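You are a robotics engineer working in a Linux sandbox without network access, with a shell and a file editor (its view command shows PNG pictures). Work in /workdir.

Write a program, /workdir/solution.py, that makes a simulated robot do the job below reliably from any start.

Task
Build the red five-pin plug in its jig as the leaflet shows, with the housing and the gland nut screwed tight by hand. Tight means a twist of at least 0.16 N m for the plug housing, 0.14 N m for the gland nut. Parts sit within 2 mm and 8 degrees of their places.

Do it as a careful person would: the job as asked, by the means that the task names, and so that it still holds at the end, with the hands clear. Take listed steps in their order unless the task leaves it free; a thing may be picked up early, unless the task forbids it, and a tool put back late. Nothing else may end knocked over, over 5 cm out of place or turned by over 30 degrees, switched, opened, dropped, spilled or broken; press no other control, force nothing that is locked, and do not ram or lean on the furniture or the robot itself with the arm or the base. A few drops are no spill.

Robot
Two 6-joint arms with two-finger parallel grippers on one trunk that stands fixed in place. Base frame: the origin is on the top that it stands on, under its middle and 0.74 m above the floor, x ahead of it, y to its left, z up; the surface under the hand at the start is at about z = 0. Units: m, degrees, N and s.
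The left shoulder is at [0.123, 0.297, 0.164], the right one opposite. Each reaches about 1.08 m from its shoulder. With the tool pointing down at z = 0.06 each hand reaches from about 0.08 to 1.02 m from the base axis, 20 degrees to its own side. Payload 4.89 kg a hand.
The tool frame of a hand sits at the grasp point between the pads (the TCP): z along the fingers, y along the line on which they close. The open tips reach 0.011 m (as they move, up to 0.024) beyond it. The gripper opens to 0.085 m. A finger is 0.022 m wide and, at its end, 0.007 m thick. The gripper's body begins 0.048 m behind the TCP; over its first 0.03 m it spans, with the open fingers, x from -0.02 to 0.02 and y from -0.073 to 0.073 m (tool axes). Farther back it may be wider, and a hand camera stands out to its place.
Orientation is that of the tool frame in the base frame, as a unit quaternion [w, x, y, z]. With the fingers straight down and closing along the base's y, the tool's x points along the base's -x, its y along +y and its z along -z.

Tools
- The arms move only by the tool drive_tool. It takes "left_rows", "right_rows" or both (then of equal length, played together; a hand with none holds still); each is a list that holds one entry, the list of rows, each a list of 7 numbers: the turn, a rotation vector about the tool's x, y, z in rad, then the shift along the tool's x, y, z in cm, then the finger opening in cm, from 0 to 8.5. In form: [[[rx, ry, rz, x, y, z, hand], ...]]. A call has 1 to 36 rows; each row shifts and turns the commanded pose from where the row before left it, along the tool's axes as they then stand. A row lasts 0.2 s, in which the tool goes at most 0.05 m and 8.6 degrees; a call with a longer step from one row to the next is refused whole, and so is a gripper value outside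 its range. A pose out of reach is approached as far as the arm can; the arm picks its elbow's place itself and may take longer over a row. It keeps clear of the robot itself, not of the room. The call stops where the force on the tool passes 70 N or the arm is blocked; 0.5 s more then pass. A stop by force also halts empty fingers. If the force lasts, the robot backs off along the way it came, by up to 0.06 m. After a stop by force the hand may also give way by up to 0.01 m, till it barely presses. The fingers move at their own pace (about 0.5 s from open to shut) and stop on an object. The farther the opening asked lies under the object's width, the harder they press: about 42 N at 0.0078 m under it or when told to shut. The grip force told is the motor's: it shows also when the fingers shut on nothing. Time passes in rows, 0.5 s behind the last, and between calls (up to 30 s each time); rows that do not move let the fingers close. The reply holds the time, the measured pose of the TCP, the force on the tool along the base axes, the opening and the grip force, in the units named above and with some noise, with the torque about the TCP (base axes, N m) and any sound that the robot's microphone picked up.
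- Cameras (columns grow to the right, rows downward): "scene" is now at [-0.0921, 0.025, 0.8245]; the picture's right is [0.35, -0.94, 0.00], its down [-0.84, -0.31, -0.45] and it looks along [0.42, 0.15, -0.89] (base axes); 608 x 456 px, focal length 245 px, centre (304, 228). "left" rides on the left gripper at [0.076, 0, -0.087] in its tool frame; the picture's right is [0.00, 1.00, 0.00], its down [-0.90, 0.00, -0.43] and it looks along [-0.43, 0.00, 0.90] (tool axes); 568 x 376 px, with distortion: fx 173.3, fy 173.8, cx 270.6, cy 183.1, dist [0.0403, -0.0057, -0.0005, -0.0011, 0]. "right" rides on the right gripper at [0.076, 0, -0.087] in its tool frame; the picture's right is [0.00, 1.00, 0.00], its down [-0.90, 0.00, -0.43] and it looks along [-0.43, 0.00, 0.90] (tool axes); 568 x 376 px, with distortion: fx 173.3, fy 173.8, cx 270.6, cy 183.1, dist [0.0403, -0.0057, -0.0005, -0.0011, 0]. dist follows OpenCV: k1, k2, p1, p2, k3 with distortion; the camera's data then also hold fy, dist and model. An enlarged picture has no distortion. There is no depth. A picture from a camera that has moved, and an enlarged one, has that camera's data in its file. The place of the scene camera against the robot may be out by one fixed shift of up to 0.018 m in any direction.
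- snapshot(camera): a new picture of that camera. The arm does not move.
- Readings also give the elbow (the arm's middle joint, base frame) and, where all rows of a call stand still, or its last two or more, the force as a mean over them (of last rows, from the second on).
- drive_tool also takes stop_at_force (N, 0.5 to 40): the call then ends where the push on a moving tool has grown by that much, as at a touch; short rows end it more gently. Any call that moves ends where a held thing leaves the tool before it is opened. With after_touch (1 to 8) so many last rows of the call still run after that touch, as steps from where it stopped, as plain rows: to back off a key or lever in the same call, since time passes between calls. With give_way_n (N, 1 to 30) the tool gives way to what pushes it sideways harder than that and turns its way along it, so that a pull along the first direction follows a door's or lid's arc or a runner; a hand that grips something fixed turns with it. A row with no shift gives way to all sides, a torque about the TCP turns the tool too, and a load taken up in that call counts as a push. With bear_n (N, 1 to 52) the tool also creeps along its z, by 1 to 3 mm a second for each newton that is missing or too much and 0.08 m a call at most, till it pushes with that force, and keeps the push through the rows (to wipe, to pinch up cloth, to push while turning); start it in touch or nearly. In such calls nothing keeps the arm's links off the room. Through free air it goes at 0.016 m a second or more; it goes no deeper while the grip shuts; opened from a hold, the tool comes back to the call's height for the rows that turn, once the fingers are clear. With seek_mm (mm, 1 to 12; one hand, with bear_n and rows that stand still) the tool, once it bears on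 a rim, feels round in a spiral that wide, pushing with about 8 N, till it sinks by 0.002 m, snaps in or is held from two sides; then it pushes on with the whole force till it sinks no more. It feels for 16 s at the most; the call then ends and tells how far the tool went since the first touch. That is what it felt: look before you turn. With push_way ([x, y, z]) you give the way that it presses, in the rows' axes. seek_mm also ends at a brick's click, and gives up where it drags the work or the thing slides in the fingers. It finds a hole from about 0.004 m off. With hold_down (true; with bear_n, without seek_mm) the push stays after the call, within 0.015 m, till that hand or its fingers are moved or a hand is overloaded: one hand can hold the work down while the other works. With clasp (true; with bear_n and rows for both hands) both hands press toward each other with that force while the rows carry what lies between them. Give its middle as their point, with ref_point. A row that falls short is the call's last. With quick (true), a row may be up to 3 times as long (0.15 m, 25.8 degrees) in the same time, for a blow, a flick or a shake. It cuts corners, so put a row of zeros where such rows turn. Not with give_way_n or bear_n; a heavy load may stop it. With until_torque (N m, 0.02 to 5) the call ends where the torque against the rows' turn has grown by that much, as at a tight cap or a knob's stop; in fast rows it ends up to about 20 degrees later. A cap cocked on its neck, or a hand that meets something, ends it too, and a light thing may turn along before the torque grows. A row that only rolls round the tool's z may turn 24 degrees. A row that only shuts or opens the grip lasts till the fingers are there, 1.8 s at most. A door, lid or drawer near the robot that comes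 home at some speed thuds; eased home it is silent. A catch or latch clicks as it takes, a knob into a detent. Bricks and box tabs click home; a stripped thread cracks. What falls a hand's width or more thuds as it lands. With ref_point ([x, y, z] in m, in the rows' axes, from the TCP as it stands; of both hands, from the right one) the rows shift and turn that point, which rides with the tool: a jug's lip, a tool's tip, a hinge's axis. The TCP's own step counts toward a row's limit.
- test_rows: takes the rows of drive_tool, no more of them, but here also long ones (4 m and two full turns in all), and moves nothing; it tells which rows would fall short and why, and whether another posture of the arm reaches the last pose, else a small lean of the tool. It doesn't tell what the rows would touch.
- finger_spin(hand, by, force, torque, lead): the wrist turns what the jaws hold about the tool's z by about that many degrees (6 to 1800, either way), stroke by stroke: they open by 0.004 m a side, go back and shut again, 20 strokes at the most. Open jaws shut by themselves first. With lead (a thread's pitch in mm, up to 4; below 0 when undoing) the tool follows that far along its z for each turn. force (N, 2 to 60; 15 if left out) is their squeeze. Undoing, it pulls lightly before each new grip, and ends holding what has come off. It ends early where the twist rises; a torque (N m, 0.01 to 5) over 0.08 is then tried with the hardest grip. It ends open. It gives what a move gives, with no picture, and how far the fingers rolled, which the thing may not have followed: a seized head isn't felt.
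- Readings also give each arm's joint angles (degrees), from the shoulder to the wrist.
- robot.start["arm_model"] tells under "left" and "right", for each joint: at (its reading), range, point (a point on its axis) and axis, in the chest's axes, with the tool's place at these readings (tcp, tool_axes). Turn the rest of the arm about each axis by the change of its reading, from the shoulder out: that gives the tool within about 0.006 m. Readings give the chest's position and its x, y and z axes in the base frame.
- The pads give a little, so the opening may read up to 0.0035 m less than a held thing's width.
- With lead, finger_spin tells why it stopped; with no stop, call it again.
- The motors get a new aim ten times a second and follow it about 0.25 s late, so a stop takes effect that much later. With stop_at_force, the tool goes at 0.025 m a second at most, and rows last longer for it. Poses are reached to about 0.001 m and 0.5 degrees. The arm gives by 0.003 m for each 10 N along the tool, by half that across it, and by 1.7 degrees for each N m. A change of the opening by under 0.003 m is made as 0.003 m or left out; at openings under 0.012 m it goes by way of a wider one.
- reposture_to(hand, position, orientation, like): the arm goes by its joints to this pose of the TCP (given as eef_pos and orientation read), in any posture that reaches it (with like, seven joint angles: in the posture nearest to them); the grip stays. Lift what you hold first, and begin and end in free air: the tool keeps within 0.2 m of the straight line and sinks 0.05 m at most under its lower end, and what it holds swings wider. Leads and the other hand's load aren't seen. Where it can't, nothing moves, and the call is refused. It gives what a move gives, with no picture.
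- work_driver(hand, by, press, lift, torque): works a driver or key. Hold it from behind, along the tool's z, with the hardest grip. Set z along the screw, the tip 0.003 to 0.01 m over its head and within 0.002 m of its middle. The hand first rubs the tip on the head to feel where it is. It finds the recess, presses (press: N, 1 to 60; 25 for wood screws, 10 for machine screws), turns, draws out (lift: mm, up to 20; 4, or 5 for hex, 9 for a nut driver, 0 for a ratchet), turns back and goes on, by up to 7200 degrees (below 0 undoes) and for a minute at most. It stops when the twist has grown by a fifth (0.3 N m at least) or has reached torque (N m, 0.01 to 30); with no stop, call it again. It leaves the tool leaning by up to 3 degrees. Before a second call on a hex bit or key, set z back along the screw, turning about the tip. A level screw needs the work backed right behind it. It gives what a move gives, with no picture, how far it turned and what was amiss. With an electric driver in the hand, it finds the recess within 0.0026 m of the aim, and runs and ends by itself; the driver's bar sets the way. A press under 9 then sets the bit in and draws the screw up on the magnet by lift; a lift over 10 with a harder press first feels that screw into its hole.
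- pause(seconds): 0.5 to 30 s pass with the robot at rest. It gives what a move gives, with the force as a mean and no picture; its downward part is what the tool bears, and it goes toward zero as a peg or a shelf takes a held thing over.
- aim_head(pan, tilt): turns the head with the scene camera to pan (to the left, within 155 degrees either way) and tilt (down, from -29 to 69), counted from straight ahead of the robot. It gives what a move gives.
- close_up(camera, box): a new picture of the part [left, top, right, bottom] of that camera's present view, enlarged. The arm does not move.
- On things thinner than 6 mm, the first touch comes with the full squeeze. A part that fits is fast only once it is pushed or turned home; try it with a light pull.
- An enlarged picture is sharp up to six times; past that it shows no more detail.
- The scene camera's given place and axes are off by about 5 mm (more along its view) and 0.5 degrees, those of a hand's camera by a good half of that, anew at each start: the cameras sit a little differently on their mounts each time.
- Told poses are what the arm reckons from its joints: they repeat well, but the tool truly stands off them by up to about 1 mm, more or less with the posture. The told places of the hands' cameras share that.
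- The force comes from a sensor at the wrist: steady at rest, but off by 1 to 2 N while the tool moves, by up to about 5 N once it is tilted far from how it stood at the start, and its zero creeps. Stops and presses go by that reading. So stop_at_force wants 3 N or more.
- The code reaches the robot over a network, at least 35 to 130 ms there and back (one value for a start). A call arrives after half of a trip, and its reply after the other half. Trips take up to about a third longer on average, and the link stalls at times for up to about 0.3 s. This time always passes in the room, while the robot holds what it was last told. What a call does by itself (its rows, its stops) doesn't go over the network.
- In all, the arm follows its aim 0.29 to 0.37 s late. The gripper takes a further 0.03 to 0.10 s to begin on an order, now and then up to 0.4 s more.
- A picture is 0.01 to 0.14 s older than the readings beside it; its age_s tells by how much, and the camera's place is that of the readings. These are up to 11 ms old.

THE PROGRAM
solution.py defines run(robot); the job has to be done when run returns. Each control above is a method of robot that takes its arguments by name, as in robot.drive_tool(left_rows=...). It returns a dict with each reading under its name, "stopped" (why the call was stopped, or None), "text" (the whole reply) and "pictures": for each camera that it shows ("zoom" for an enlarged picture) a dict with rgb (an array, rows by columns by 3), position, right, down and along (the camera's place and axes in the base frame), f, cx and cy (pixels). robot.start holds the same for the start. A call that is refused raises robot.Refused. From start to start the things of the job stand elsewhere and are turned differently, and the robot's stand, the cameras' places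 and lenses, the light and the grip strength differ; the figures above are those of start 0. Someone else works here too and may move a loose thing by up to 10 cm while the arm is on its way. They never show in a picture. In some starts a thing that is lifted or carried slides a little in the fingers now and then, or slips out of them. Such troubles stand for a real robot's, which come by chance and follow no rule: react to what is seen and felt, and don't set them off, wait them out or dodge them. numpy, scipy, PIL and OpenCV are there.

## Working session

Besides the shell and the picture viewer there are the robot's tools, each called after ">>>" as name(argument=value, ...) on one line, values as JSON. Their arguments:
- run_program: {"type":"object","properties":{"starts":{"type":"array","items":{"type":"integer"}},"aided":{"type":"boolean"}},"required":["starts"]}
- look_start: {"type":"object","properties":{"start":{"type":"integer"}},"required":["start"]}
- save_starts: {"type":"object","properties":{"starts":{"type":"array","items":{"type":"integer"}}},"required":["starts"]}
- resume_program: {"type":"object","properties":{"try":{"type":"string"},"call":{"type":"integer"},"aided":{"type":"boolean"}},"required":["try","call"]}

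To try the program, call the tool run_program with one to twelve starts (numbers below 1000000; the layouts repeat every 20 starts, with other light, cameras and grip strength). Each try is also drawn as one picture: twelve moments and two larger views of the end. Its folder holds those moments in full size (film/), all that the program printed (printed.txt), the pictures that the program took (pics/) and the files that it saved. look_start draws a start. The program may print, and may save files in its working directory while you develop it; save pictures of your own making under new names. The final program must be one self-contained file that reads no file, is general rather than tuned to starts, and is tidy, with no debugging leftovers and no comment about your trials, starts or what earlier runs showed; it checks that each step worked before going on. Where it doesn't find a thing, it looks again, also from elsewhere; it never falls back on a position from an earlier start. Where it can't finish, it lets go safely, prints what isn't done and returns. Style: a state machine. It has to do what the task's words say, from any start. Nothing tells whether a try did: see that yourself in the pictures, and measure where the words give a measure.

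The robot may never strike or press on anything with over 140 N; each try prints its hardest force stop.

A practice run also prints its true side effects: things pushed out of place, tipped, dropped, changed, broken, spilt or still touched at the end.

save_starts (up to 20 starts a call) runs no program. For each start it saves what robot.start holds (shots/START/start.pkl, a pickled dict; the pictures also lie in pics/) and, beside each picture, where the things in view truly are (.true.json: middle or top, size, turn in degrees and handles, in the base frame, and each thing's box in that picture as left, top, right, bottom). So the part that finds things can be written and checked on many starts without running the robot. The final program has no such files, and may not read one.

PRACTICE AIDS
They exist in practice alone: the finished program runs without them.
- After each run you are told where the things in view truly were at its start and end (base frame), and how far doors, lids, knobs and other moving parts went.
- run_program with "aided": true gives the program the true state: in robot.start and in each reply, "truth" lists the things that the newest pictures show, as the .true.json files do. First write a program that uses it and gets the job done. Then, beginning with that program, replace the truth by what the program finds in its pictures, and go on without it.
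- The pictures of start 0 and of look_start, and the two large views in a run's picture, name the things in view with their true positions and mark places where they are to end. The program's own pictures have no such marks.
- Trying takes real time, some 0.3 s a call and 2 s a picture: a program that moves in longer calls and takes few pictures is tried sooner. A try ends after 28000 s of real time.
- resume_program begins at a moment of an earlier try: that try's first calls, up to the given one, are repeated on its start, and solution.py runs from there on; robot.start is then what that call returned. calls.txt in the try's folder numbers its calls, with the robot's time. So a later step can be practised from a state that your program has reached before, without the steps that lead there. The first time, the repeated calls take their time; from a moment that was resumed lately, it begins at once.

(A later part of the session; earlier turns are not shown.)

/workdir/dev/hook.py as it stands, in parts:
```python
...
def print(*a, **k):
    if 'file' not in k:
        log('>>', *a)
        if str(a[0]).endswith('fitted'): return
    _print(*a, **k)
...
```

>>> resume_program(try="059_start313", call=309)

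```text
start 313: the program ran to its end; ended at 671 s after 21 calls; force stops 0; side effects: none; picture: runs/060_start313/film.png
truly, at the start (base frame, m): plug shroud middle [0.209, 0.165, 0.031], turned -77.0 degrees; pin retainer middle [0.335, -0.145, 0.01], turned -90.0 degrees; gasket middle [0.128, 0.147, 0.007], turned -77.0 degrees; cable seal middle [0.335, -0.21, 0.013], turned -90.0 degrees; clamp ring middle [0.335, -0.262, 0.01], turned -90.0 degrees; plug housing middle [0.19, 0.247, 0.036], turned -77.0 degrees; gland nut middle [0.109, 0.232, 0.017], turned -77.0 degrees; five-pin plug leaflet middle [0.525, 0.047, 0.133], turned -96.0 degrees; scorched tier middle [0.33, -0.54, 0.021], turned -90.0 degrees; tower leaflet middle [0.564, -0.78, 0.133], turned -90.0 degrees; gland tray middle [0.335, -0.2, 0.007], turned -90.0 degrees; socket tier middle [0.33, -0.64, 0.021], turned -90.0 degrees; pin holder middle [0.223, -0.21, 0.014], turned -78.0 degrees
truly, at the end (base frame, m): plug shroud middle [0.248, 0.0, 0.039], turned -92.0 degrees; pin retainer middle [0.25, -0.001, 0.071], turned -92.0 degrees; gasket middle [0.25, -0.001, 0.052], turned -64.0 degrees; cable seal middle [0.25, -0.001, 0.118], turned -94.0 degrees; clamp ring middle [0.249, -0.001, 0.124], turned -92.0 degrees; plug housing middle [0.25, 0.0, 0.087], turned -64.0 degrees; gland nut middle [0.25, 0.0, 0.123], turned -19.0 degrees; pin holder middle [0.223, -0.21, 0.014], turned -78.0 degrees; five-pin plug leaflet middle [0.525, 0.047, 0.133], turned -96.0 degrees; gland tray middle [0.335, -0.2, 0.007], turned -90.0 degrees; housing tray middle [0.16, 0.197, 0.007], turned -77.0 degrees; scorched tier middle [0.33, -0.54, 0.021], turned -90.0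 degrees; tower lid middle [0.225, -0.54, 0.007], turned -90.0 degrees; socket tier middle [0.33, -0.64, 0.021], turned -90.0 degrees; charger tier middle [0.225, -0.64, 0.015], turned -90.0 degrees
the twist at the wrist rose to the torque asked for
left gap 5.4 0.0368 torque 0.03
turned 0.25 deg, twist 0.000
turned 0.50 deg, twist 0.000
turned 0.75 deg, twist 0.020
turned 1.00 deg, twist 0.010
turned 1.25 deg, twist 0.010
turned 1.50 deg, twist 0.010
turned 1.75 deg, twist 0.070
turned 2.00 deg, twist 0.070
```

```bash
cd /workdir && cp /tmp/solution_final.py solution.py && md5sum solution.py
```

```text
d1885e433beff7d608d49afc793933dc  solution.py
```

```bash
cd /workdir && cat > solution.py <<'E'
import numpy as np
def run(robot):
    side = "left"
    rows = lambda rz, hand, n: {side + "_rows": [[[0, 0, rz, 0, 0, 0, hand]] * n]}
    r = robot.drive_tool(**rows(0, 2.5, 5))
    r = robot.pause(seconds=1)
    zero = r[side + "_torque"][2]
    for k in range(24):
        robot.drive_tool(**rows(np.radians(0.25), 2.5, 1))
        r = robot.pause(seconds=0.6)
        print(f"{0.25 * (k + 1):.2f} deg {r[side + '_torque'][2] - zero:.2f}", end="; ")
        if abs(r[side + "_torque"][2] - zero) > 0.24:
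            break
    robot.drive_tool(**rows(0, 5.0, 4))
    robot.drive_tool(**{side + "_rows": [[[0, 0, 0, 0, 0, -2, 5.0]] * 4]})
E
```

```text
(no output)
```

>>> resume_program(try="059_start313", call=309)

```text
start 313: the program ran to its end; ended at 674 s after 24 calls; force stops 0; side effects: none; picture: runs/061_start313/film.png
truly, at the start (base frame, m): plug shroud middle [0.209, 0.165, 0.031], turned -77.0 degrees; pin retainer middle [0.335, -0.145, 0.01], turned -90.0 degrees; gasket middle [0.128, 0.147, 0.007], turned -77.0 degrees; cable seal middle [0.335, -0.21, 0.013], turned -90.0 degrees; clamp ring middle [0.335, -0.262, 0.01], turned -90.0 degrees; plug housing middle [0.19, 0.247, 0.036], turned -77.0 degrees; gland nut middle [0.109, 0.232, 0.017], turned -77.0 degrees; five-pin plug leaflet middle [0.525, 0.047, 0.133], turned -96.0 degrees; scorched tier middle [0.33, -0.54, 0.021], turned -90.0 degrees; tower leaflet middle [0.564, -0.78, 0.133], turned -90.0 degrees; gland tray middle [0.335, -0.2, 0.007], turned -90.0 degrees; socket tier middle [0.33, -0.64, 0.021], turned -90.0 degrees; pin holder middle [0.223, -0.21, 0.014], turned -78.0 degrees
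truly, at the end (base frame, m): plug shroud middle [0.248, 0.0, 0.039], turned -92.0 degrees; gasket middle [0.25, -0.001, 0.052], turned -64.0 degrees; cable seal middle [0.25, -0.001, 0.118], turned -94.0 degrees; clamp ring middle [0.249, -0.001, 0.124], turned -92.0 degrees; plug housing middle [0.25, 0.0, 0.087], turned -64.0 degrees; gland nut middle [0.25, 0.0, 0.123], turned -19.0 degrees; pin holder middle [0.223, -0.21, 0.014], turned -78.0 degrees; five-pin plug leaflet middle [0.525, 0.047, 0.133], turned -96.0 degrees; gland tray middle [0.335, -0.2, 0.007], turned -90.0 degrees; housing tray middle [0.16, 0.197, 0.007], turned -77.0 degrees; scorched tier middle [0.33, -0.54, 0.021], turned -90.0 degrees; tower lid middle [0.225, -0.54, 0.007], turned -90.0 degrees; socket tier middle [0.33, -0.64, 0.021], turned -90.0 degrees; charger tier middle [0.225, -0.64, 0.015], turned -90.0 degrees
0.25 deg -0.01; 0.50 deg -0.01; 0.75 deg 0.01; 1.00 deg 0.00; 1.25 deg 0.00; 1.50 deg 0.00; 1.75 deg 0.06; 2.00 deg 0.06; 2.25 deg 0.19; 2.50 deg 0.25;
```

```bash
cd /workdir && cp /tmp/solution_final.py solution.py && md5sum solution.py
```

```text
d1885e433beff7d608d49afc793933dc  solution.py
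```

```bash
cd /workdir && cmp solution.py final.py && python3 -m py_compile solution.py && grep -n "^import\|^from\|^def run" solution.py && grep -n -i "truth\|pickle\|imwrite\|imread\|open(\|TODO\|trial\|earlier run" solution.py; grep -n "print(" solution.py; tail -32 solution.py
```

```text
7:from collections import namedtuple
8:from dataclasses import dataclass
9:from itertools import product
11:import cv2
12:import numpy as np
13:from scipy.optimize import least_squares
14:from scipy.spatial.distance import cdist
15:from scipy.spatial.transform import Rotation
1725:def run(robot):
480:            trials = random.uniform(-share, share, (tries, len(free))) * random.uniform(0.3, 1, (tries, 1)) ** 0.5
481:            trials[0] = 0
486:                off = ((trials @ slope[:, some])[..., None] - edges.offsets[some]) / width
488:            change = trials[np.argmax(scores)]
1092:        self.todo = list(STEPS)
1117:        return self.todo[0]
1187:        return list(dict.fromkeys(step.shape for step in self.todo))
1703:        self.fitted.append((self.todo.pop(0).shape, place))
1705:        return self.search if self.todo else self.finish
1722:        print(f"Stopped: {trouble}. Not done: {', '.join(step.shape.name for step in self.todo)}.")
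1403:        print(f"{self.step.shape.name}: slipped out of the fingers")
1702:        print(f"{self.step.shape.name}: fitted")
1711:        print("The plug is built.")
1721:            print(f"The hand could not be taken away: {refusal}")
1722:        print(f"Stopped: {trouble}. Not done: {', '.join(step.shape.name for step in self.todo)}.")
            arm.move(at_height(above, arm.aim[2, 3]), opening=opening)
            arm.move_exactly(above)
            arm.feel(origin(tool) - UP - origin(arm.aim), 5, step=2.5)
            arm.move(shift(*3 * outward + UP) @ arm.aim, shift(*3 * outward) @ above)
        return self.inspect

    def next_step(self, place):
        print(f"{self.step.shape.name}: fitted")
        self.fitted.append((self.todo.pop(0).shape, place))
        self.begin_step()
        return self.search if self.todo else self.finish

    # -------- ending

    def finish(self):
        self.park(self.arm)
        print("The plug is built.")

    def give_up(self, trouble):
        """Puts down what is held, takes the hand away and tells what is left to do."""
        try:
            if self.held is not None:
                self.set_down()
            if self.arm:
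                self.arm.move(at_height(self.arm.aim, self.HIGH), opening=85)
        except self.robot.Refused as refusal:
            print(f"The hand could not be taken away: {refusal}")
        print(f"Stopped: {trouble}. Not done: {', '.join(step.shape.name for step in self.todo)}.")


def run(robot):
    Job(robot).run()
```

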